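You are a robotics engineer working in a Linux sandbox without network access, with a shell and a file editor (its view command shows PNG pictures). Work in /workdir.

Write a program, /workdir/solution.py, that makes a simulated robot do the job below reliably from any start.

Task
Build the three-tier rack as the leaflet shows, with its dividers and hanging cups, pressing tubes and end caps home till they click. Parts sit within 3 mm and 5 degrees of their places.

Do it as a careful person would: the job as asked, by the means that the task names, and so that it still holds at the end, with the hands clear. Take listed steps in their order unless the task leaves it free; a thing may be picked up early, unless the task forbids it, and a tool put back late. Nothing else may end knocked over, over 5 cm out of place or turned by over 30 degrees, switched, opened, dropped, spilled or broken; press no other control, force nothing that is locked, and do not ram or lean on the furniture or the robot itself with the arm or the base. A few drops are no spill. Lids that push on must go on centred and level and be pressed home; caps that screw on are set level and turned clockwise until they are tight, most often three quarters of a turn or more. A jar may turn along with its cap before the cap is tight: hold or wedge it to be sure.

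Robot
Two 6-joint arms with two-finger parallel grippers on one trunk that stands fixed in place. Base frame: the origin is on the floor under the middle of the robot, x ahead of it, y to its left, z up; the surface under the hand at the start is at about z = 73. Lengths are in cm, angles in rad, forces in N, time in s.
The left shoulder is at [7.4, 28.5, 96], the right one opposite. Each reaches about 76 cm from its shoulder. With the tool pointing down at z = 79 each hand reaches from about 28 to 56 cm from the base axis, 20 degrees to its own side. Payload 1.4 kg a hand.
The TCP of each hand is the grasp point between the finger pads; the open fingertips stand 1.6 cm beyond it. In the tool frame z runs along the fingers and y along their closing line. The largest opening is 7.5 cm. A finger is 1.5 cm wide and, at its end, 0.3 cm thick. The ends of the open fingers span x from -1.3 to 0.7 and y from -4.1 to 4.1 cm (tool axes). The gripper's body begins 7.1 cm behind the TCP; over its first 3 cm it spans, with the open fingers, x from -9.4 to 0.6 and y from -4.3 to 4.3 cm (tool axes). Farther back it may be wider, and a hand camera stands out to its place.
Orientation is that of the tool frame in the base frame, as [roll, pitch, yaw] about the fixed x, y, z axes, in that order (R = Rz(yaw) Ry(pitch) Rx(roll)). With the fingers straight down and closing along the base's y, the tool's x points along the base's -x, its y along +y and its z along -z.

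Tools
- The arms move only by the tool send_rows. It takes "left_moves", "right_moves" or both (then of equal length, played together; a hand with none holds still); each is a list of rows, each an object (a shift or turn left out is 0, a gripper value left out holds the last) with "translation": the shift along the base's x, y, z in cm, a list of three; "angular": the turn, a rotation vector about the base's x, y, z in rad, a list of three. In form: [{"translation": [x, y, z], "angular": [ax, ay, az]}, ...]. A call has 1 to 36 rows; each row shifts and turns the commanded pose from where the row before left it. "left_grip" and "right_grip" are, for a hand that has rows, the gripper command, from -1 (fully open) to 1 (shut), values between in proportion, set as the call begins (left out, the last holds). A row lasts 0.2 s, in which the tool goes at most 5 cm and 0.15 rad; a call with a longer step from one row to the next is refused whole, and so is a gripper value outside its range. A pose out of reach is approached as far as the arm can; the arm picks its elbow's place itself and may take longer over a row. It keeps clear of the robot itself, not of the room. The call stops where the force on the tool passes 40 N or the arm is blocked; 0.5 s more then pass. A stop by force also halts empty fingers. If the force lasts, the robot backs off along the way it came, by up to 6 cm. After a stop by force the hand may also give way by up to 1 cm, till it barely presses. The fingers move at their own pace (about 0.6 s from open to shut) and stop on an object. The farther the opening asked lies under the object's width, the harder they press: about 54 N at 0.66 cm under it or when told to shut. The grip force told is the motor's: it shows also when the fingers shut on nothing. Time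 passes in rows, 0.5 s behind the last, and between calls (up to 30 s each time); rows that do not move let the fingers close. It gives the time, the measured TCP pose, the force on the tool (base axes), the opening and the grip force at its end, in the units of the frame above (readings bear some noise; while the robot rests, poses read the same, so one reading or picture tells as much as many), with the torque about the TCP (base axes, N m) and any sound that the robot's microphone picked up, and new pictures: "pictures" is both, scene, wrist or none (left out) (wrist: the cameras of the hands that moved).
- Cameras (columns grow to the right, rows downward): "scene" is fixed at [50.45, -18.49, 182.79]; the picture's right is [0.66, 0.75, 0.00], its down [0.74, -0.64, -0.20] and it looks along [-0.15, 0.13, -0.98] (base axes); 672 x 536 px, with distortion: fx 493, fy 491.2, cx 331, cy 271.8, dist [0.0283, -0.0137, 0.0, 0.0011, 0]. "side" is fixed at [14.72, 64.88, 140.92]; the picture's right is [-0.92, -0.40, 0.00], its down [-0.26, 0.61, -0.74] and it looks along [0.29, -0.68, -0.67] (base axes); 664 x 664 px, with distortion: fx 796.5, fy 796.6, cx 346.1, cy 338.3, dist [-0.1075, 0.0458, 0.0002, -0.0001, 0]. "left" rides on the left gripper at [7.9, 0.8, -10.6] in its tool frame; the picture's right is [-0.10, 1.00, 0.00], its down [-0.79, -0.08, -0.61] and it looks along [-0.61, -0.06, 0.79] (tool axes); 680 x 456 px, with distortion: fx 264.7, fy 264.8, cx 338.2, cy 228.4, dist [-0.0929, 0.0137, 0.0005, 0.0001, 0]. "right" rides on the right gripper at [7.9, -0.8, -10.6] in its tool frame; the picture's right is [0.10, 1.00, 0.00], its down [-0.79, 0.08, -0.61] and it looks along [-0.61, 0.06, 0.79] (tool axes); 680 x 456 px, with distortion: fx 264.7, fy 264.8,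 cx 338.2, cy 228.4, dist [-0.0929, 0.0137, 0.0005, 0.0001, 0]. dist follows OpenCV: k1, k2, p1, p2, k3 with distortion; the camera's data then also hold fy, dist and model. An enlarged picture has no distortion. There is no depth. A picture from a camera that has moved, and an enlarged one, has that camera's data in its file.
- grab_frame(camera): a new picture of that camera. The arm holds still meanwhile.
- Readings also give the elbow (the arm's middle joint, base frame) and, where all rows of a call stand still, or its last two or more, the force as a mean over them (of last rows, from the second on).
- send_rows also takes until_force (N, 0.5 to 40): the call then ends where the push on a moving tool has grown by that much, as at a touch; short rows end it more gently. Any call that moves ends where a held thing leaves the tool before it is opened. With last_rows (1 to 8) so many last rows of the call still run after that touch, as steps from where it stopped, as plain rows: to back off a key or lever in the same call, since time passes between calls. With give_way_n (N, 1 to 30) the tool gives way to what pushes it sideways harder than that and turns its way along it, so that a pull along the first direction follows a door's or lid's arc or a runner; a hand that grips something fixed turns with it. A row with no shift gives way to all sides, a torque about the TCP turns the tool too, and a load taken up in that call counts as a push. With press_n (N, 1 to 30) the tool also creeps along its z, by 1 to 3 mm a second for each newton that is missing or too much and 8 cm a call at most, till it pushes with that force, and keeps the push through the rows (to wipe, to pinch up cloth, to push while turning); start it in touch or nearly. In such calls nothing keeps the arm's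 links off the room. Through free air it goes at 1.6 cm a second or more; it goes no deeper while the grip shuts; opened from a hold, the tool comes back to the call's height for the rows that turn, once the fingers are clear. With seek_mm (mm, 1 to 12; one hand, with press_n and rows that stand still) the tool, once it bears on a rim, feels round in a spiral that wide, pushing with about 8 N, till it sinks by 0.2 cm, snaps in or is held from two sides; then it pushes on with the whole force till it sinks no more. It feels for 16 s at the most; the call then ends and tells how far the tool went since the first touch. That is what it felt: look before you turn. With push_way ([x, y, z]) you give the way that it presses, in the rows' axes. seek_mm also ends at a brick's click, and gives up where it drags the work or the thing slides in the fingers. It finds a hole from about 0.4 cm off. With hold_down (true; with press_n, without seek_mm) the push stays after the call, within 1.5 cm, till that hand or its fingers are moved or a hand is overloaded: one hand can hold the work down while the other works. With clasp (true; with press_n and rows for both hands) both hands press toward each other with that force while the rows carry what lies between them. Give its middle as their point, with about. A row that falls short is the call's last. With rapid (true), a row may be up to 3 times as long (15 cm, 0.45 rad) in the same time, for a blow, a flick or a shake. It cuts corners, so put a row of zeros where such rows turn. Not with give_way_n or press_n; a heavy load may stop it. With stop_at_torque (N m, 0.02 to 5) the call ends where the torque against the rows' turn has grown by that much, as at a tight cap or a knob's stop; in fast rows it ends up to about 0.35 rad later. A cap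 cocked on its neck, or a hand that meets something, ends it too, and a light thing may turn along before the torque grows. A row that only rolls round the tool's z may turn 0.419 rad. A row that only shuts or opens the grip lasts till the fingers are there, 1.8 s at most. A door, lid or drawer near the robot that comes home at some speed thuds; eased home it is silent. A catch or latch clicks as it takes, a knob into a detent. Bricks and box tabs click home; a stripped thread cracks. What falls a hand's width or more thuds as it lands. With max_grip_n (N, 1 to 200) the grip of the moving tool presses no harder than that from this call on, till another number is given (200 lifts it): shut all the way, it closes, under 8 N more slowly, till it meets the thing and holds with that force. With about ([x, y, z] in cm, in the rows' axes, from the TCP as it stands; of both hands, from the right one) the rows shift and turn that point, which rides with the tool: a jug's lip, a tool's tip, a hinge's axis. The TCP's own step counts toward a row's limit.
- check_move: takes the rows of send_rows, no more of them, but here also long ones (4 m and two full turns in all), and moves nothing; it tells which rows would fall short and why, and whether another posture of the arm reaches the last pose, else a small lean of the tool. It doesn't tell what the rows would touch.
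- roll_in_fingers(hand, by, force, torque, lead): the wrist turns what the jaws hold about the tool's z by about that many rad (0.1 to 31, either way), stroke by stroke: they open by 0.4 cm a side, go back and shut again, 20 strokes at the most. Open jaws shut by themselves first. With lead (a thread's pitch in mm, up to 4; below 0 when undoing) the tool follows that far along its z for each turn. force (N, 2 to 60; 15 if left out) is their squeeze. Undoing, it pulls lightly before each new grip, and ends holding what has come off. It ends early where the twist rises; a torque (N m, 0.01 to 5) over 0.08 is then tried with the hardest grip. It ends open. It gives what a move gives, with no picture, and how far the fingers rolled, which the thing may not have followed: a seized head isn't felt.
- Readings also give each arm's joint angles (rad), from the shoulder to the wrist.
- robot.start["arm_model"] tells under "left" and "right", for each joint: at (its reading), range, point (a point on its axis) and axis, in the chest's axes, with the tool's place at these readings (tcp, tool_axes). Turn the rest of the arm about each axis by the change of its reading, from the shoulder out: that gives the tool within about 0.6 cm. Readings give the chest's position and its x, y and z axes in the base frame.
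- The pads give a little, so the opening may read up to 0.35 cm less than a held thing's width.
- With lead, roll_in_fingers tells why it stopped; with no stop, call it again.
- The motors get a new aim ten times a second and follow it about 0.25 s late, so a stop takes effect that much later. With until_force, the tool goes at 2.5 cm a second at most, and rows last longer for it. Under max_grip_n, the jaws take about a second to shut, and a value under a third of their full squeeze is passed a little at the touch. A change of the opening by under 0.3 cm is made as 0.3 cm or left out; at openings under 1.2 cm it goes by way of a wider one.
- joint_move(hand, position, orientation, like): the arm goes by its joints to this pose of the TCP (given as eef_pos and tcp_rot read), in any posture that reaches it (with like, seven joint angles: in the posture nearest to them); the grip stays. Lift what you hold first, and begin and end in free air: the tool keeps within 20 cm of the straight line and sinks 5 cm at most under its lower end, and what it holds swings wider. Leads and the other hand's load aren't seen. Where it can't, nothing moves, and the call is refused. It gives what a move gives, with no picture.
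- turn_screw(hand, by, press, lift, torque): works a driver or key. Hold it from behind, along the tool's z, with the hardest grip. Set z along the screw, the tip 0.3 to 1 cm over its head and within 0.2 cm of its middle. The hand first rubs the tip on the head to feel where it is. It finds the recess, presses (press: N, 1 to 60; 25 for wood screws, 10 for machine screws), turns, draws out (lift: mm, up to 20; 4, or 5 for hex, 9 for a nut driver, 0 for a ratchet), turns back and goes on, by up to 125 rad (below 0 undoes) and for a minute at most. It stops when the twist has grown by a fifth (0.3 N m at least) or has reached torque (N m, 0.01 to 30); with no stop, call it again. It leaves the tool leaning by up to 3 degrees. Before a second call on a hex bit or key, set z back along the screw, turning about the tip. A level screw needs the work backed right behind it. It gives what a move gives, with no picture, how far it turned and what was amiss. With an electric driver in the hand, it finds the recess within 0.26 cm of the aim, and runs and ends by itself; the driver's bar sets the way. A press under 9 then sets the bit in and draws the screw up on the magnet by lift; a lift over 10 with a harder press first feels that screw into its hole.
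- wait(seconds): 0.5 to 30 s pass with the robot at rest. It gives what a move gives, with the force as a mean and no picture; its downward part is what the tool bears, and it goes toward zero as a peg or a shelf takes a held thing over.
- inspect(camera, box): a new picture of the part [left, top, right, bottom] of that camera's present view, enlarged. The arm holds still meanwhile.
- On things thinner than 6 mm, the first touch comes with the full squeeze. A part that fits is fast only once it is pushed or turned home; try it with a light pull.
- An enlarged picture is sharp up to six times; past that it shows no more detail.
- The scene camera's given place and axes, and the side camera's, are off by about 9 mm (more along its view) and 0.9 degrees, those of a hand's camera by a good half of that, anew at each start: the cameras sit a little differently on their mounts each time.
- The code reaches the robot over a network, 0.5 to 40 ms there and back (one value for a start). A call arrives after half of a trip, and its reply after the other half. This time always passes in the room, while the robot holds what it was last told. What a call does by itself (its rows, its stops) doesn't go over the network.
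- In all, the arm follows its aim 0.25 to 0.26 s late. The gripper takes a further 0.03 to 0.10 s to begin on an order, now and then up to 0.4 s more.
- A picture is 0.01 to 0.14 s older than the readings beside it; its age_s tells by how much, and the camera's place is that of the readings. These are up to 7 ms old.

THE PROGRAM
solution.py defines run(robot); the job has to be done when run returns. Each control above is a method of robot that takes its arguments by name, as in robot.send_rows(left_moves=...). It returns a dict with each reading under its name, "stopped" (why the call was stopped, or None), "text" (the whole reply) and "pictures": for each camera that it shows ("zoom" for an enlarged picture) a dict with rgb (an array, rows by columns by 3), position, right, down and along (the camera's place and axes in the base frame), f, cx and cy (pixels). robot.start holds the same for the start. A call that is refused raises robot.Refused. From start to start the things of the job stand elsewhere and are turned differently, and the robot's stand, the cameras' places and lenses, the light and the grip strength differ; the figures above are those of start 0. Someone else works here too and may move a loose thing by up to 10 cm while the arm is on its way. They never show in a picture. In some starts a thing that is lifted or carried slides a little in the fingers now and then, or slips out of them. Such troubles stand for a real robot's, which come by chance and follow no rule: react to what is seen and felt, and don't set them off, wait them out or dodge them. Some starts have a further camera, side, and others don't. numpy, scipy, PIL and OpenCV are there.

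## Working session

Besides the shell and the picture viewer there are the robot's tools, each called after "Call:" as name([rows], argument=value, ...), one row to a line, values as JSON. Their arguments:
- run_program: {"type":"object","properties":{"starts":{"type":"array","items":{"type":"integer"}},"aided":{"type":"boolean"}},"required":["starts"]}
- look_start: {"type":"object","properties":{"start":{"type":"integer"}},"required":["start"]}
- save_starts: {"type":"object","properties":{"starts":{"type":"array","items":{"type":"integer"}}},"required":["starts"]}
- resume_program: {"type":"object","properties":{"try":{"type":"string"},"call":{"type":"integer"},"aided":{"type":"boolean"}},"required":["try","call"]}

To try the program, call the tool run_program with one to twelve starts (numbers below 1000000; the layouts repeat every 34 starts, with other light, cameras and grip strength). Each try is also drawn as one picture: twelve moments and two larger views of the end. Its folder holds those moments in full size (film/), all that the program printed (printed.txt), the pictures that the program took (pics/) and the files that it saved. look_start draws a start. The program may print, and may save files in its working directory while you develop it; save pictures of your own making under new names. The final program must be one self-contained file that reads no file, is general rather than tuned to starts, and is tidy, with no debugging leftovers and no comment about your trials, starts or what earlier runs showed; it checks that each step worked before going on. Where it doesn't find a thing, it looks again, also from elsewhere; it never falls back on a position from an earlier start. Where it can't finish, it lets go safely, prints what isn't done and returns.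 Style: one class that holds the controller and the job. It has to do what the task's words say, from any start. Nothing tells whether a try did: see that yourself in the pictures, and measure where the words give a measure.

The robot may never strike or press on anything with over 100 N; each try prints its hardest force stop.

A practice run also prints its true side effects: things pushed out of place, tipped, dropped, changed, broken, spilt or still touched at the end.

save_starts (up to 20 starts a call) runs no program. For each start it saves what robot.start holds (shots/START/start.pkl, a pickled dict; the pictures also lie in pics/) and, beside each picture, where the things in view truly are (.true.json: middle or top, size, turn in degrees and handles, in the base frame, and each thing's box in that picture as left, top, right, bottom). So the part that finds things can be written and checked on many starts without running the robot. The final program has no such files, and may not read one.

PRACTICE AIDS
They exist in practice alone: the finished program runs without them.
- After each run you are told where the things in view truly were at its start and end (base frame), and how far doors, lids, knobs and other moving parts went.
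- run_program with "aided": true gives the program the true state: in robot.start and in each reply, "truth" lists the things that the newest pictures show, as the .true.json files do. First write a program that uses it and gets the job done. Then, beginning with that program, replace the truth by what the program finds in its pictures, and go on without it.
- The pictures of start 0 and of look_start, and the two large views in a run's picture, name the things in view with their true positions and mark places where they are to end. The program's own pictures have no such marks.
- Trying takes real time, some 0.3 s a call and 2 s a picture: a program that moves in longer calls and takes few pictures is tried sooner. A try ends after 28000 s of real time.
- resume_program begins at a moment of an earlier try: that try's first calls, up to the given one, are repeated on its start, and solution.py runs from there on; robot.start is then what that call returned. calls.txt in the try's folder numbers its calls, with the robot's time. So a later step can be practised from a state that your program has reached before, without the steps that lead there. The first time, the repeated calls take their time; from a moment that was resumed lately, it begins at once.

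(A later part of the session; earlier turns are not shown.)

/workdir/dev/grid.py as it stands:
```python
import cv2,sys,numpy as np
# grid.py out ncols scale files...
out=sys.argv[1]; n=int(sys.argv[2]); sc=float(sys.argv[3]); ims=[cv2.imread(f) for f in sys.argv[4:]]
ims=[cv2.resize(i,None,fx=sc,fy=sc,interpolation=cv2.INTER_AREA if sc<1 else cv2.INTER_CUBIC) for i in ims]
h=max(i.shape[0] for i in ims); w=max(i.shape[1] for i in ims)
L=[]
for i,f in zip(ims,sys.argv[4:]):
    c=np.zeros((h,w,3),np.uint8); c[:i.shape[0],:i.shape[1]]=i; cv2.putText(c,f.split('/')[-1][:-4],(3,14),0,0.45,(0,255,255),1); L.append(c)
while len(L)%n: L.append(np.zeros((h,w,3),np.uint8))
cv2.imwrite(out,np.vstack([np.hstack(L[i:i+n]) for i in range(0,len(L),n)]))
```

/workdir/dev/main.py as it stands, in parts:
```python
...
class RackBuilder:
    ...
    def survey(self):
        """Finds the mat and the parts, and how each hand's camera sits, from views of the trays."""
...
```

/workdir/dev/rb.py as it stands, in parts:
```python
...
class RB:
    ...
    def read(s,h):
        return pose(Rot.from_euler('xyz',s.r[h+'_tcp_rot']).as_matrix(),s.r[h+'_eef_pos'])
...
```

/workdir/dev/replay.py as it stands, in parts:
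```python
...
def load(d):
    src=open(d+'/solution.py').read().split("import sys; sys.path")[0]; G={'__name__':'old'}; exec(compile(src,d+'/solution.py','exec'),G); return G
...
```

```bash
cd /workdir && cat > dev/w3.py <<'EOF'
import pickle,numpy as np
np.set_printoptions(precision=2,suppress=True,linewidth=190)
R=pickle.load(open('/tmp/cov_a.pkl','rb'))+pickle.load(open('/tmp/cov_b.pkl','rb'))
T0={"mat": (0, 0, 0), "shade": (0, 0, -0.12), "wood": (0.23, -0.3, 0.02), "cream": (0.04, -0.08, 0.13),
         "white": (0.08, -0.12, 0.02), "green": (-0.23, -0.16, 0.04), "pink": (0.33, 0.05, 0.08),
         "yellow": (0.22, -0.62, -0.02), "blue": (-0.1, 0.1, -0.03), "purple": (0.15, 0.24, -0.05)}
def cov(t,T,names):
    o={n:1/(0.002+((t-np.float32(v))**2).sum(-1))**3 for n,v in T.items()}
    return (2*sum(o[n] for n in names.split())/sum(o.values())-1).mean()
T1=dict(T0,dun=(0.07,-0.17,-0.08))
P=[0,2,10,50,90,98,100]
for name,old in (('cap','cream'),('white tube','cream white'),('cream tray','cream white')):
  for ctx in('locate','unpack'):
    for true in(1,0):
        r=[x for x in R if x['name']==name and x['ctx']==ctx and x['true']==true and len(x['t']) and (not true or ctx=='unpack' or x['q']>.6)]
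        if not r: continue
        print(name,ctx,true,len(r),'q',np.percentile([x['q'] for x in r],P))
        for T,n in((T0,old),(T0,'cream white'),(T1,'cream white dun')):
            c=np.array([cov(x['t'],T,n) for x in r]); q=np.array([x['q'] for x in r])
            print('      %-16s'%n,np.percentile(c,P),'score',np.percentile(q+c/2,P))
for name in('blue tube','divider'):
    for true in(1,0):
        r=[x for x in R if x['name']==name and x['ctx']=='unpack' and x['true']==true and len(x['t'])]
        if r:
            c=np.array([cov(x['t'],T1,{'blue tube':'blue','divider':'yellow'}[name]) for x in r]); q=np.array([x['q'] for x in r])
            print(name,true,len(r),'q',np.percentile(q,P),'score',np.percentile(q+c/2,P))
EOF
python3 dev/w3.py
```

```text
cap locate 1 18 q [0.67 0.67 0.72 0.84 0.87 0.88 0.88]
      cream            [0.06 0.06 0.24 0.56 0.77 0.77 0.77] score [0.8  0.8  0.82 1.15 1.23 1.23 1.23]
      cream white      [0.83 0.83 0.85 0.95 0.97 0.97 0.97] score [1.1  1.11 1.14 1.32 1.35 1.35 1.35]
      cream white dun  [0.92 0.92 0.92 0.96 0.97 0.97 0.97] score [1.13 1.13 1.18 1.32 1.35 1.36 1.36]
cap locate 0 131 q [0.   0.04 0.09 0.25 0.8  0.84 0.86]
      cream            [-0.99 -0.96 -0.92 -0.56  0.55  0.6   0.61] score [-0.48 -0.4  -0.3  -0.05  0.92  1.13  1.17]
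      cream white      [-0.91 -0.63 -0.28  0.58  0.94  0.98  0.98] score [-0.26 -0.14 -0.    0.53  1.26  1.31  1.33]
      cream white dun  [-0.84 -0.27 -0.06  0.66  0.95  0.98  0.99] score [-0.22  0.03  0.15  0.58  1.27  1.32  1.33]
cap unpack 1 68 q [0.62 0.66 0.74 0.91 0.98 0.99 1.  ]
      cream            [-0.98 -0.41  0.11  0.44  0.77  0.86  0.89] score [0.42 0.76 0.91 1.09 1.28 1.39 1.4 ]
      cream white      [0.6  0.62 0.79 0.9  0.99 0.99 0.99] score [1.07 1.1  1.2  1.35 1.43 1.49 1.5 ]
      cream white dun  [0.67 0.76 0.86 0.93 0.99 0.99 1.  ] score [1.09 1.11 1.21 1.37 1.45 1.49 1.5 ]
cap unpack 0 242 q [0.   0.   0.04 0.38 0.91 0.96 1.  ]
      cream            [-1.   -1.   -0.99 -0.97  0.37  0.67  0.76] score [-0.5  -0.49 -0.45 -0.07  1.09  1.2   1.25]
      cream white      [-0.98 -0.97 -0.95 -0.09  0.89  0.98  1.  ] score [-0.48 -0.48 -0.41  0.26  1.34  1.4   1.46]
      cream white dun  [-0.95 -0.92 -0.85  0.12  0.93  0.98  1.  ] score [-0.46 -0.44 -0.39  0.34  1.37  1.42  1.49]
white tube unpack 1 55 q [0.78 0.79 0.85 0.92 0.96 0.97 0.98]
      cream white      [0.28 0.29 0.38 0.72 0.9  0.95 0.97] score [1.   1.01 1.05 1.27 1.41 1.43 1.44]
      cream white      [0.28 0.29 0.38 0.72 0.9  0.95 0.97] score [1.   1.01 1.05 1.27 1.41 1.43 1.44]
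      cream white dun  [0.31 0.32 0.56 0.77 0.91 0.96 0.97] score [1.01 1.03 1.12 1.3  1.41 1.43 1.44]
white tube unpack 0 309 q [0.   0.03 0.08 0.55 0.93 0.96 1.  ]
      cream white      [-0.97 -0.96 -0.9  -0.2   0.81  0.9   0.92] score [-0.48 -0.44 -0.1   0.16  1.3   1.35  1.42]
      cream white      [-0.97 -0.96 -0.9  -0.2   0.81  0.9   0.92] score [-0.48 -0.44 -0.1   0.16  1.3   1.35  1.42]
      cream white dun  [-0.96 -0.93 -0.86 -0.18  0.84  0.91  0.93] score [-0.46 -0.42 -0.08  0.18  1.32  1.36  1.43]
cream tray locate 1 28 q [0.74 0.74 0.75 0.89 0.96 0.97 0.97]
      cream white      [0.47 0.59 0.7  0.88 0.95 0.96 0.97] score [1.03 1.09 1.15 1.32 1.43 1.45 1.45]
      cream white      [0.47 0.59 0.7  0.88 0.95 0.96 0.97] score [1.03 1.09 1.15 1.32 1.43 1.45 1.45]
      cream white dun  [0.62 0.74 0.85 0.93 0.97 0.98 0.98] score [1.11 1.14 1.19 1.35 1.44 1.45 1.45]
cream tray locate 0 105 q [0.09 0.13 0.17 0.29 0.91 0.95 0.98]
      cream white      [-0.55 -0.33  0.03  0.5   0.93  0.96  0.97] score [-0.11  0.13  0.21  0.54  1.36  1.4   1.45]
      cream white      [-0.55 -0.33  0.03  0.5   0.93  0.96  0.97] score [-0.11  0.13  0.21  0.54  1.36  1.4   1.45]
      cream white dun  [-0.44 -0.13  0.09  0.53  0.96  0.97  0.98] score [-0.06  0.15  0.24  0.56  1.39  1.41  1.46]
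blue tube 1 63 q [0.86 0.88 0.92 0.95 0.98 0.98 0.99] score [0.78 0.83 0.88 1.06 1.18 1.28 1.34]
blue tube 0 281 q [0.02 0.05 0.09 0.53 0.95 0.98 1.  ] score [-0.48 -0.45 -0.41  0.03  1.08  1.2   1.3 ]
divider 1 63 q [0.81 0.88 0.89 0.96 0.99 0.99 0.99] score [0.92 1.04 1.26 1.34 1.39 1.4  1.42]
divider 0 81 q [0.82 0.88 0.9  0.96 0.98 0.98 0.99] score [0.67 0.96 1.25 1.34 1.39 1.41 1.41]
```

```bash
cd /workdir && python3 - <<'EOF'
s=open('dev/w3.py').read()
s=s.replace("T0={","""S={}
for x in R:
    if x['d'] not in S: S[x['d']]=pickle.load(open(x['d']+'/survey.pkl','rb'))
    x['true']=any(n==x['name'] and np.linalg.norm((T[:3,3]-x['at'])[:2])<(2.25 if x['ctx']=='unpack' else 3) for n,T,_ in S[x['d']])
T0={""",1)
s+="""
print('false with high q')
for x in R:
    if not x['true'] and x['q']>0.55 and x['name'] in('cap','white tube'): print(x['d'][5:],x['n'],x['eye'],x['name'],x['ctx'],'q %.2f'%x['q'],'%.2f'%cov(x['t'],T1,'cream white dun'),x['at'])
"""
open('dev/w3.py','w').write(s)
EOF
python3 dev/w3.py | head -90
```

```text
cap locate 1 34 q [0.67 0.68 0.74 0.82 0.87 0.87 0.88]
      cream            [-0.16 -0.01  0.31  0.57  0.7   0.77  0.77] score [0.75 0.78 0.83 1.09 1.19 1.23 1.23]
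      cream white      [0.8  0.81 0.84 0.94 0.97 0.98 0.98] score [1.1  1.11 1.15 1.29 1.35 1.35 1.35]
      cream white dun  [0.86 0.87 0.92 0.95 0.97 0.98 0.99] score [1.13 1.14 1.19 1.3  1.35 1.36 1.36]
cap locate 0 92 q [0.   0.02 0.07 0.16 0.51 0.82 0.83]
      cream            [-0.99 -0.96 -0.93 -0.68 -0.35 -0.12 -0.01] score [-0.48 -0.42 -0.33 -0.16  0.31  0.59  0.68]
      cream white      [-0.91 -0.65 -0.54  0.39  0.92  0.98  0.98] score [-0.26 -0.16 -0.04  0.38  0.81  1.27  1.29]
      cream white dun  [-0.84 -0.27 -0.16  0.53  0.96  0.98  0.98] score [-0.22  0.03  0.12  0.43  0.88  1.31  1.32]
cap unpack 1 126 q [0.62 0.67 0.77 0.91 0.96 0.99 1.  ]
      cream            [-0.98 -0.86 -0.02  0.39  0.72  0.84  0.89] score [0.34 0.46 0.85 1.08 1.23 1.36 1.4 ]
      cream white      [0.6  0.65 0.77 0.9  0.99 0.99 1.  ] score [1.07 1.14 1.21 1.34 1.41 1.47 1.5 ]
      cream white dun  [0.67 0.77 0.85 0.92 0.99 0.99 1.  ] score [1.09 1.15 1.22 1.36 1.43 1.48 1.5 ]
cap unpack 0 184 q [0.   0.   0.02 0.31 0.5  0.62 0.7 ]
      cream            [-1.   -1.   -0.99 -0.98 -0.53 -0.01  0.26] score [-0.5  -0.49 -0.47 -0.14  0.16  0.48  0.64]
      cream white      [-0.98 -0.97 -0.95 -0.66  0.45  0.75  0.8 ] score [-0.48 -0.48 -0.45  0.05  0.58  0.83  0.94]
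      cream white dun  [-0.95 -0.94 -0.87 -0.63  0.48  0.76  0.81] score [-0.46 -0.44 -0.4   0.13  0.6   0.83  0.94]
white tube unpack 1 133 q [0.75 0.78 0.81 0.89 0.95 0.97 0.98]
      cream white      [-0.15 -0.05  0.38  0.74  0.9   0.94  0.97] score [0.69 0.76 1.05 1.26 1.38 1.42 1.44]
      cream white      [-0.15 -0.05  0.38  0.74  0.9   0.94  0.97] score [0.69 0.76 1.05 1.26 1.38 1.42 1.44]
      cream white dun  [0.26 0.31 0.57 0.8  0.9  0.94 0.97] score [0.91 0.94 1.14 1.29 1.39 1.43 1.44]
white tube unpack 0 231 q [0.   0.03 0.06 0.19 0.92 0.97 1.  ]
      cream white      [-0.97 -0.97 -0.93 -0.38  0.08  0.73  0.91] score [-0.48 -0.45 -0.31  0.11  0.59  1.29  1.35]
      cream white      [-0.97 -0.97 -0.93 -0.38  0.08  0.73  0.91] score [-0.48 -0.45 -0.31  0.11  0.59  1.29  1.35]
      cream white dun  [-0.96 -0.93 -0.88 -0.34  0.1   0.8   0.91] score [-0.46 -0.42 -0.15  0.12  0.59  1.32  1.36]
cream tray locate 1 67 q [0.61 0.65 0.75 0.91 0.95 0.97 0.98]
      cream white      [-0.2  -0.02  0.73  0.89  0.96  0.97  0.97] score [0.63 0.75 1.14 1.32 1.41 1.45 1.45]
      cream white      [-0.2  -0.02  0.73  0.89  0.96  0.97  0.97] score [0.63 0.75 1.14 1.32 1.41 1.45 1.45]
      cream white dun  [-0.05  0.13  0.85  0.94  0.97  0.98  0.98] score [0.7  0.82 1.18 1.36 1.42 1.45 1.46]
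cream tray locate 0 32 q [0.09 0.11 0.14 0.2  0.25 0.37 0.38]
      cream white      [-0.34 -0.33 -0.1   0.25  0.4   0.48  0.5 ] score [0.13 0.13 0.16 0.31 0.4  0.48 0.49]
      cream white      [-0.34 -0.33 -0.1   0.25  0.4   0.48  0.5 ] score [0.13 0.13 0.16 0.31 0.4  0.48 0.49]
      cream white dun  [-0.13 -0.12  0.01  0.29  0.42  0.51  0.52] score [0.15 0.17 0.19 0.33 0.41 0.5  0.5 ]
blue tube 1 139 q [0.85 0.86 0.9  0.94 0.98 0.99 1.  ] score [0.78 0.8  0.87 1.05 1.18 1.25 1.34]
blue tube 0 205 q [0.02 0.04 0.08 0.19 0.62 0.94 0.98] score [-0.48 -0.45 -0.42 -0.31  0.12  0.98  1.12]
divider 1 143 q [0.81 0.88 0.89 0.96 0.98 0.99 0.99] score [0.67 1.   1.25 1.34 1.39 1.41 1.42]
divider 0 1 q [0.97 0.97 0.97 0.97 0.97 0.97 0.97] score [1.35 1.35 1.35 1.35 1.35 1.35 1.35]
false with high q
025_start110 17 scene white tube unpack q 0.83 0.81 [58.83 33.05 76.4 ]
025_start114 19 scene cap unpack q 0.62 -0.57 [ 51.43 -37.05  75.26]
025_start114 19 scene cap unpack q 0.70 -0.53 [ 51.38 -32.42  75.34]
025_start114 19 scene cap unpack q 0.64 -0.62 [ 51.2  -23.08  76.36]
025_start115 17 scene cap unpack q 0.57 0.43 [56.26 21.06 74.12]
025_start122 17 scene white tube unpack q 0.59 -0.77 [ 51.55 -28.13  78.52]
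025_start122 17 scene white tube unpack q 0.90 -0.69 [ 51.63 -22.79  79.24]
025_start122 17 scene white tube unpack q 0.94 -0.75 [ 51.6  -18.42  78.33]
025_start122 19 scene cap unpack q 0.67 0.54 [51.17 26.26 73.98]
025_start123 17 scene white tube unpack q 0.90 -0.55 [ 52.47 -32.02  79.21]
025_start123 17 scene white tube unpack q 0.91 -0.52 [ 52.33 -27.5   78.85]
025_start123 17 scene white tube unpack q 0.92 -0.57 [ 52.28 -22.92  78.93]
025_start123 17 scene white tube unpack q 0.92 -0.56 [ 52.18 -18.35  78.75]
025_start123 22 scene cap locate q 0.81 0.98 [ 42.71 -36.17  74.67]
025_start123 22 scene cap locate q 0.82 0.98 [ 42.7  -36.18  74.65]
025_start123 43 scene cap locate q 0.83 0.98 [ 41.43 -35.59  74.68]
025_start123 43 scene cap locate q 0.83 0.98 [ 41.42 -35.6   74.65]
025_start123 54 right cap locate q 0.80 0.94 [ 41.35 -35.6   74.62]
025_start123 54 right cap locate q 0.78 0.94 [ 41.35 -35.6   74.6 ]
025_start123 54 right cap locate q 0.78 0.93 [ 41.34 -35.59  74.64]
025_start123 70 right cap locate q 0.79 0.53 [ 41.18 -35.51  74.65]
025_start129 17 scene white tube unpack q 0.57 -0.68 [ 61.98 -46.72  76.66]
025_start129 17 scene white tube unpack q 0.56 -0.79 [ 61.8  -41.96  77.41]
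025_start129 17 scene white tube unpack q 0.56 -0.85 [ 62.07 -37.28  77.04]
025_start129 17 scene white tube unpack q 0.55 -0.84 [ 61.93 -32.58  77.68]
025_start132 15 scene white tube unpack q 0.79 -0.83 [ 52.59 -42.74  76.67]
025_start132 15 scene white tube unpack q 0.89 -0.80 [ 52.61 -38.    77.3 ]
025_start132 15 scene white tube unpack q 0.89 -0.79 [ 52.66 -33.29  78.28]
025_start132 15 scene white tube unpack q 0.92 -0.65 [ 52.64 -28.67  78.33]
025_start132 15 scene cap unpack q 0.57 -0.74 [ 52.67 -33.27  75.74]
025_start132 15 scene cap unpack q 0.61 -0.67 [ 52.66 -28.67  74.93]
025_start133 58 right cap locate q 0.77 0.87 [ 43.04 -45.96  74.52]
025_start135 17 scene white tube unpack q 0.58 -0.83 [ 61.5  -33.4   78.32]
025_start135 17 scene white tube unpack q 0.58 -0.83 [ 61.79 -28.89  77.75]
025_start135 17 scene white tube unpack q 0.56 -0.82 [ 61.79 -24.11  78.02]
025_start135 17 scene white tube unpack q 0.56 -0.85 [ 62.   -19.49  77.72]
023_start70 17 scene white tube unpack q 0.57 -0.86 [ 66.8  -42.54  78.71]
023_start73 17 scene white tube unpack q 0.55 -0.80 [ 61.71 -31.97  79.76]
023_start73 17 scene cap unpack q 0.69 -0.70 [ 61.56 -27.69  74.12]
023_start74 17 scene white tube unpack q 0.88 -0.76 [ 51.48 -36.58  78.34]
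023_start74 17 scene white tube unpack q 0.89 -0.67 [ 51.44 -32.08  77.87]
023_start74 17 scene white tube unpack q 0.86 -0.62 [ 51.49 -27.37  78.29]
023_start74 17 scene white tube unpack q 0.93 -0.68 [ 51.5  -22.77  78.29]
023_start75 17 scene white tube unpack q 0.57 -0.72 [ 56.27 -36.47  78.56]
023_start75 17 scene white tube unpack q 0.55 -0.86 [ 55.92 -22.34  79.26]
023_start75 19 scene white tube unpack q 0.91 0.77 [54.65 30.7  81.56]
023_start75 19 scene white tube unpack q 0.95 0.81 [54.66 35.34 81.43]
023_start78 17 scene white tube unpack q 0.57 -0.86 [ 57.12 -27.36  78.6 ]
023_start78 17 scene white tube unpack q 0.59 -0.86 [ 57.35 -22.74  78.18]
023_start78 17 scene white tube unpack q 0.56 -0.76 [ 57.4  -18.04  78.27]
023_start78 17 scene white tube unpack q 0.58 -0.80 [ 57.46 -13.34  78.32]
023_start78 19 scene white tube unpack q 0.95 0.81 [57.44 31.1  80.02]
023_start78 19 scene white tube unpack q 0.94 0.80 [57.52 35.73 80.  ]Exception ignored on flushing sys.stdout:
BrokenPipeError: [Errno 32] Broken pipe
```

```bash
cd /workdir && grep -E "^ *(928|933|969|993) " runs/025_start133/log.txt | cut -c1-140; python3 dev/grid.py /tmp/g.jpg 2 0.75 runs/025_start133/ov/{0928,0933,0969,0993}.jpg
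```

```text
 928  1095    fit left cap n 38 q 0.53 s 1.8 blur 9.2 [-0.004 -0.143  0.824  0.011 -0.     0.001]
 928  1095    fit left cap n 25 q 0.48 s 1.9 blur 9.7 [-0.096  0.698  0.781 -0.019  0.     0.001]
 928  1095    fit left cap None
 928  1095    fit left cap n 51 q 0.10 s 1.9 blur 9.2 [-0.178  0.295 -0.406 -0.003  0.001 -0.001]
 928  1095 locate cap [39.242 19.212 74.261] 0.526 -0.802 [-0.27  -0.307 -0.612]
 933  1095    fit left cap n 98 q 0.36 s 4.6 blur 11.8 [ 0.081  0.237 -1.94   0.047  0.001  0.   ]
 933  1095    fit left cap n 39 q 0.59 s 3.8 blur 11.4 [ 0.024  1.587 -0.368 -0.027 -0.     0.   ]
 933  1095    fit left cap n 135 q 0.22 s 0.2 blur 11.2 [-0.002  0.051 -0.013  0.019  0.    -0.   ]
 933  1095    fit left cap n 61 q 0.41 s 3.8 blur 10.3 [-0.122  1.276 -0.912 -0.056 -0.001 -0.   ]
 933  1095 locate cap [38.528 10.804 74.261] 0.59 -0.477 [-0.114  0.269 -0.469  0.016]
 933  1095 TROUBLE no cap is to be found
 969  1130    fit right cap None
 969  1130    fit right cap None
 969  1130    fit right cap None
 969  1130    fit right cap n 28 q 0.71 s 0.8 blur 9.5 [-0.001  0.034  0.347 -0.019 -0.001 -0.   ]
 969  1130 locate cap [ 40.487 -25.175  74.256] 0.714 -0.953 [-0.239]
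 993  1151    fit left cap None
 993  1151    fit left cap n 34 q 0.59 s 1.5 blur 12.5 [ 0.188  0.179  0.199  0.087 -0.001  0.002]
 993  1151    fit left cap n 65 q 0.38 s 0.5 blur 12.2 [ 0.079 -0.042  0.048 -0.028  0.001 -0.   ]
 993  1151    fit left cap None
 993  1151 locate cap [40.094 14.023 74.256] 0.588 -0.843 [-0.238 -0.449]
```

View /tmp/g.jpg

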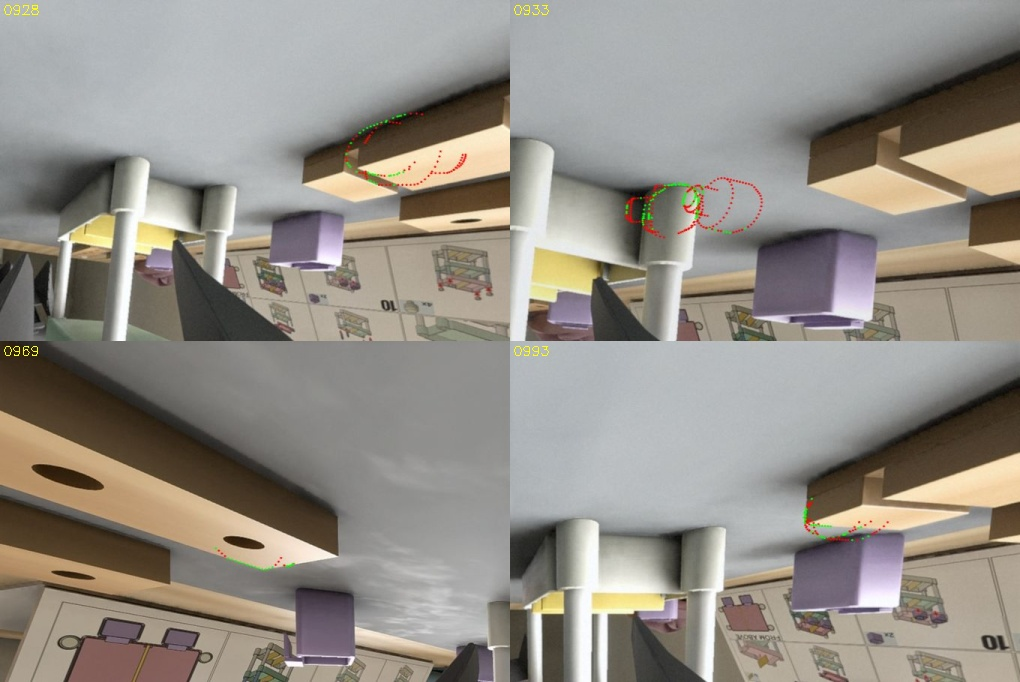

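```bash
cd /workdir && grep -E "locate (cap|holder|divider holder|pink tray)" runs/02[1-5]_start*/log.txt | sed 's/\[ */[/g' | python3 -c "
import sys,re
for l in sys.stdin:
    m=re.match(r'(\S+): *(\d+) +\d+ locate (.*?) \[(.*?)\] (\S+) (\S+)',l)
    q,s=float(m[5]),float(m[6])
    if .45<q<.7 and s>-.2: print(m[1][5:-8],m[2],m[3],m[4],q,s)
"; grep -nE "TROUBLE|locate|PICK pink|heard" runs/025_start129/log.txt | sed -n '12,40p' | cut -c1-170
```

```text
021_start20 20 divider holder 41.764 34.064 74.39  0.692 0.962
021_start21 18 holder 51.101 32.028 74.494 0.61 0.498
023_start72 18 holder 50.938 -34.819  74.486 0.697 0.456
023_start74 16 holder 51.301 -29.415  74.501 0.614 0.474
023_start74 18 holder 19.916 31.356 74.5   0.529 -0.075
023_start82 20 divider holder 48.483 18.146 74.413 0.667 0.966
023_start83 20 divider holder 42.956 24.617 74.385 0.603 0.896
023_start83 22 cap 41.396 -23.657  74.633 0.688 0.324
024_start85 18 holder 40.913 17.926 74.465 0.48 0.644
025_start110 647 cap 47.437 -12.716  74.277 0.541 0.311
025_start114 750 cap 32.663 17.618 74.449 0.471 0.832
025_start114 751 cap 21.869 17.978 74.449 0.471 0.881
025_start114 794 cap 32.652 17.62  74.437 0.536 0.826
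025_start129 18 holder 51.862 16.326 74.433 0.518 0.17
025_start129 501 pink tray 43.233 -48.433  75.292 0.559 0.593
025_start129 509 pink tray 43.193 -48.427  75.291 0.645 0.577
025_start129 516 pink tray 43.144 -48.418  75.29  0.655 0.595
025_start129 523 pink tray 43.173 -48.475  75.29  0.651 0.595
025_start129 530 pink tray 43.196 -48.525  75.289 0.659 0.574
025_start129 537 pink tray 43.201 -48.566  75.288 0.666 0.594
025_start132 20 divider holder 42.003 22.841 74.367 0.692 0.931
025_start133 19 holder 41.19 21.78 74.49 0.48 0.655
025_start133 738 cap 53.5   -6.647 74.261 0.595 0.21
275: 183   228   TEXT heard: snap
276: 183   228   push 8.0 at [ 0.027  0.41  -0.217] z 85.386 F [0. 0. 8.] {'heard': 'snap'}
326: 217   277   TEXT heard: snap
327: 217   277   push 8.0 at [ 0.099  0.351 -0.303] z 85.237 F [0. 1. 8.] {'heard': 'snap'}
374: 247   316   TEXT heard: snap
375: 247   316   push 8.0 at [-0.012  0.137 -0.227] z 85.256 F [-1. -1.  7.] {'heard': 'snap'}
422: 276   365   TEXT heard: snap
423: 276   365   push 10.5 at [ 0.077  0.28  -0.238] z 85.083 F [-1.  0. 11.] {'heard': 'snap'}
574: 373   502   TEXT heard: snap
575: 373   502   push 8.0 at [-0.082 -0.185 -0.29 ] z 96.195 F [0. 0. 9.] {'heard': 'snap'}
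620: 407   551   TEXT heard: snap
621: 407   551   push 10.5 at [-0.066 -0.29  -0.296] z 96.21 F [ 0.  0. 10.] {'heard': 'snap'}
668: 436   587   TEXT heard: snap
669: 436   587   push 10.5 at [-0.224  0.014 -0.249] z 96.069 F [ 0. -0. 12.] {'heard': 'snap'}
755: 478   632   TEXT heard: snap
756: 478   632   push 8.0 at [-0.118 -0.068 -0.07 ] z 96.512 F [-0.  1. 10.] {'heard': 'snap'}
760: 481   636 PICK pink tray right [ 34.926 -54.242  76.409] z [ 0.639 -0.065 -0.767] strain 0.0 cost 0.368 w 0.25 to [35.994 -5.867 98.189 -0.004  0.003 -1.577]
772: 497   660 TROUBLE the right arm was stopped (stopped in row 9 (right hand): the held thing left the tool; the commanded pose is now the measured one)
777: 501   663 locate pink tray [ 43.233 -48.433  75.292] 0.559 0.593 [1.152 1.144 0.702 0.512]
778: 501   663 PICK pink tray right [ 43.461 -54.506  76.451] z [ 0.5    0.006 -0.866] strain 0.0 cost 0.419 w 0.25 to [35.987 -5.869 98.201 -0.004  0.003 -1.577]
782: 505   668 TROUBLE the pink tray is not where it was
787: 509   672 locate pink tray [ 43.193 -48.427  75.291] 0.645 0.577 [1.219 1.177 1.192 0.521]
788: 509   672 PICK pink tray right [ 43.292 -54.483  76.451] z [ 0.501  0.005 -0.865] strain 0.0 cost 0.486 w 0.25 to [35.983 -5.871 98.2   -0.004  0.003 -1.577]
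792: 512   677 TROUBLE the pink tray is not where it was
797: 516   680 locate pink tray [ 43.144 -48.418  75.29 ] 0.655 0.595 [1.209 1.25  1.136 0.525]
798: 516   680 PICK pink tray right [ 43.246 -38.749  76.377] z [ 0.767  0.009 -0.642] strain 0.0 cost 0.621 w 0.25 to [35.966 -5.873 98.198  0.004  0.004  1.564]
802: 519   685 TROUBLE the pink tray is not where it was
807: 523   690 locate pink tray [ 43.173 -48.475  75.29 ] 0.651 0.595 [1.181 1.245 1.139 0.512]
808: 523   690 PICK pink tray right [ 43.466 -54.476  76.426] z [ 0.643  0.008 -0.765] strain 0.0 cost 0.562 w 0.25 to [35.953 -5.875 98.197 -0.004  0.004 -1.578]
```

```bash
cd /workdir && python3 dev/grid.py /tmp/g.jpg 3 0.6 runs/025_start110/ov/0647.jpg runs/025_start114/ov/0794.jpg runs/025_start133/ov/0738.jpg runs/025_start129/ov/0501.jpg runs/025_start129/ov/0505.jpg runs/025_start129/ov/0519.jpg; grep -E "^ *(647) " runs/025_start110/log.txt | cut -c1-140;  grep -E "^ *(738) " runs/025_start133/log.txt | cut -c1-140; sed -n 760,790p runs/025_start129/log.txt | cut -c1-150
```

```text
 647   898    fit right cap n 56 q 0.20 s 2.1 blur 12.0 [ 0.126  0.719 -0.252 -0.007  0.     0.001]
 647   898    fit right cap n 37 q 0.54 s 4.1 blur 12.1 [ 0.432 -0.055  0.942 -0.008 -0.003  0.002]
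 647   898    fit right cap n 94 q 0.23 s 0.5 blur 12.6 [ 0.042  0.143  0.062  0.003 -0.     0.   ]
 647   898    fit right cap n 138 q 0.24 s 0.5 blur 11.1 [-0.019  0.199 -0.194  0.014 -0.     0.   ]
 647   898 locate cap [ 47.437 -12.716  74.277] 0.541 0.311 [ 0.274  0.783 -0.196 -0.109]
 647   898 PICK cap right [ 45.905 -14.475  75.025] z [ 0.483  0.424 -0.766] strain 0.0 cost 4.214 w 2.1 to [ 29.811  -9.238 101.687  -0.013
 738   928    fit right cap n 38 q 0.55 s 0.3 blur 10.9 [ 0.052  0.207 -0.28  -0.003  0.     0.   ]
 738   928    fit right cap n 37 q 0.59 s 0.8 blur 12.0 [ 0.003  0.265 -0.412 -0.045  0.     0.   ]
 738   928    fit right cap n 109 q 0.26 s 2.0 blur 16.6 [ 0.202 -0.607  0.055  0.031 -0.001 -0.004]
 738   928    fit right cap n 42 q 0.24 s 1.1 blur 12.2 [ 0.174 -0.176  0.034  0.013 -0.002  0.002]
 738   928 locate cap [53.5   -6.647 74.261] 0.595 0.21 [0.728 0.751 0.432 0.432]
 738   928 PICK cap right [52.507 -7.257 75.031] z [ 0.186  0.615 -0.766] strain 0.0 cost 3.434 w 2.1 to [ 30.197  -9.859 101.599  -0.008   
 481   636 PICK pink tray right [ 34.926 -54.242  76.409] z [ 0.639 -0.065 -0.767] strain 0.0 cost 0.368 w 0.25 to [35.994 -5.867 98.189 -0.004  0.003
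 482   637   grip right 2.25 -> 2.26 0.0
 485   642    fit right pink tray n 753 q 0.81 s 1.5 blur 4.9 [-0.071  0.167  0.034  0.008  0.003  0.001]
 486   644   glide right miss [ 0.006 -0.015 -0.025] F [-1.  0. -0.] dq [ 1. -2. -1.  3.  2.  4.]
 487   644    fit right pink tray n 662 q 0.79 s 1.7 blur 3.5 [0.12  0.015 0.051 0.006 0.001 0.003]
 487   644    fitW right pink tray n 661 q 0.78 s 1.2 blur 15.3 [0.123 0.024 0.049 0.008 0.001 0.003]
 488   645   glide right miss [-0.044  0.016 -0.116] F [-1. -0.  0.] dq [-2. -3. -4.  9. -4.  1.]
 489   646   grip right 0 -> 0.26 49.9
 490   648   glide right miss [-0.322  0.274 -0.892] F [-1. -0. -2.] dq [ -4. -22.  -6.   8. -12.   0.]
 491   648    fit right pink tray n 523 q 0.76 s 0.7 blur 8.5 [-0.016  0.12  -0.134  0.003 -0.    -0.003]
 491   648    fitW right pink tray n 523 q 0.76 s 0.5 blur 19.7 [-0.016  0.121 -0.134  0.003 -0.    -0.003]
 491   648 INSERT pink tray right [ 35.651 -13.742 101.143] z [ 0.637 -0.003 -0.771] strain 0.0
 497   660 TROUBLE the right arm was stopped (stopped in row 9 (right hand): the held thing left the tool; the commanded pose is now the measured one)
 501   663    fit scene pink tray n 849 q 0.56 s 1.5 blur 10.1 [-0.087 -0.554  0.933  0.    -0.     0.06 ]
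 501   663    fit scene pink tray n 868 q 0.58 s 3.9 blur 10.1 [ 0.98  -0.402  0.599  0.001 -0.001 -0.282]
 501   663    fit scene pink tray n 851 q 0.28 s 4.0 blur 10.1 [-0.356  1.053 -0.373 -0.     0.     0.315]
 501   663    fit scene pink tray n 871 q 0.23 s 2.7 blur 10.2 [-0.17   0.67   0.96  -0.    -0.     0.085]
 501   663 locate pink tray [ 43.233 -48.433  75.292] 0.559 0.593 [1.152 1.144 0.702 0.512]
 501   663 PICK pink tray right [ 43.461 -54.506  76.451] z [ 0.5    0.006 -0.866] strain 0.0 cost 0.419 w 0.25 to [35.987 -5.869 98.201 -0.004  0.003
 502   665   grip right 2.25 -> 2.21 0.1
 505   668    fit right pink tray n 771 q 0.32 s 1.7 blur 5.0 [-0.224 -0.186  0.131  0.001  0.007  0.002]
 505   668    fitW right pink tray n 777 q 0.31 s 0.9 blur 19.5 [-0.261 -0.267  0.118 -0.     0.005  0.017]
 505   668 TROUBLE the pink tray is not where it was
 509   672    fit scene pink tray n 850 q 0.64 s 1.5 blur 10.1 [-0.128 -0.634  0.796  0.002 -0.    -0.001]
 509   672    fit scene pink tray n 850 q 0.60 s 4.0 blur 10.0 [ 0.627 -0.494  1.218  0.001 -0.     0.339]
 509   672    fit scene pink tray n 868 q 0.62 s 4.5 blur 10.2 [ 0.759 -0.953  0.581  0.002 -0.    -0.341]
 509   672    fit scene pink tray n 872 q 0.24 s 1.3 blur 10.1 [-0.118 -0.099  0.87   0.     0.     0.025]
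 509   672 locate pink tray [ 43.193 -48.427  75.291] 0.645 0.577 [1.219 1.177 1.192 0.521]
 509   672 PICK pink tray right [ 43.292 -54.483  76.451] z [ 0.501  0.005 -0.865] strain 0.0 cost 0.486 w 0.25 to [35.983 -5.871 98.2   -0.004  0.003
 509   672   grip right 2.25 -> 2.21 0.0
 512   677    fit right pink tray n 764 q 0.32 s 1.5 blur 5.0 [-0.222  0.025  0.17   0.002  0.005  0.004]
```

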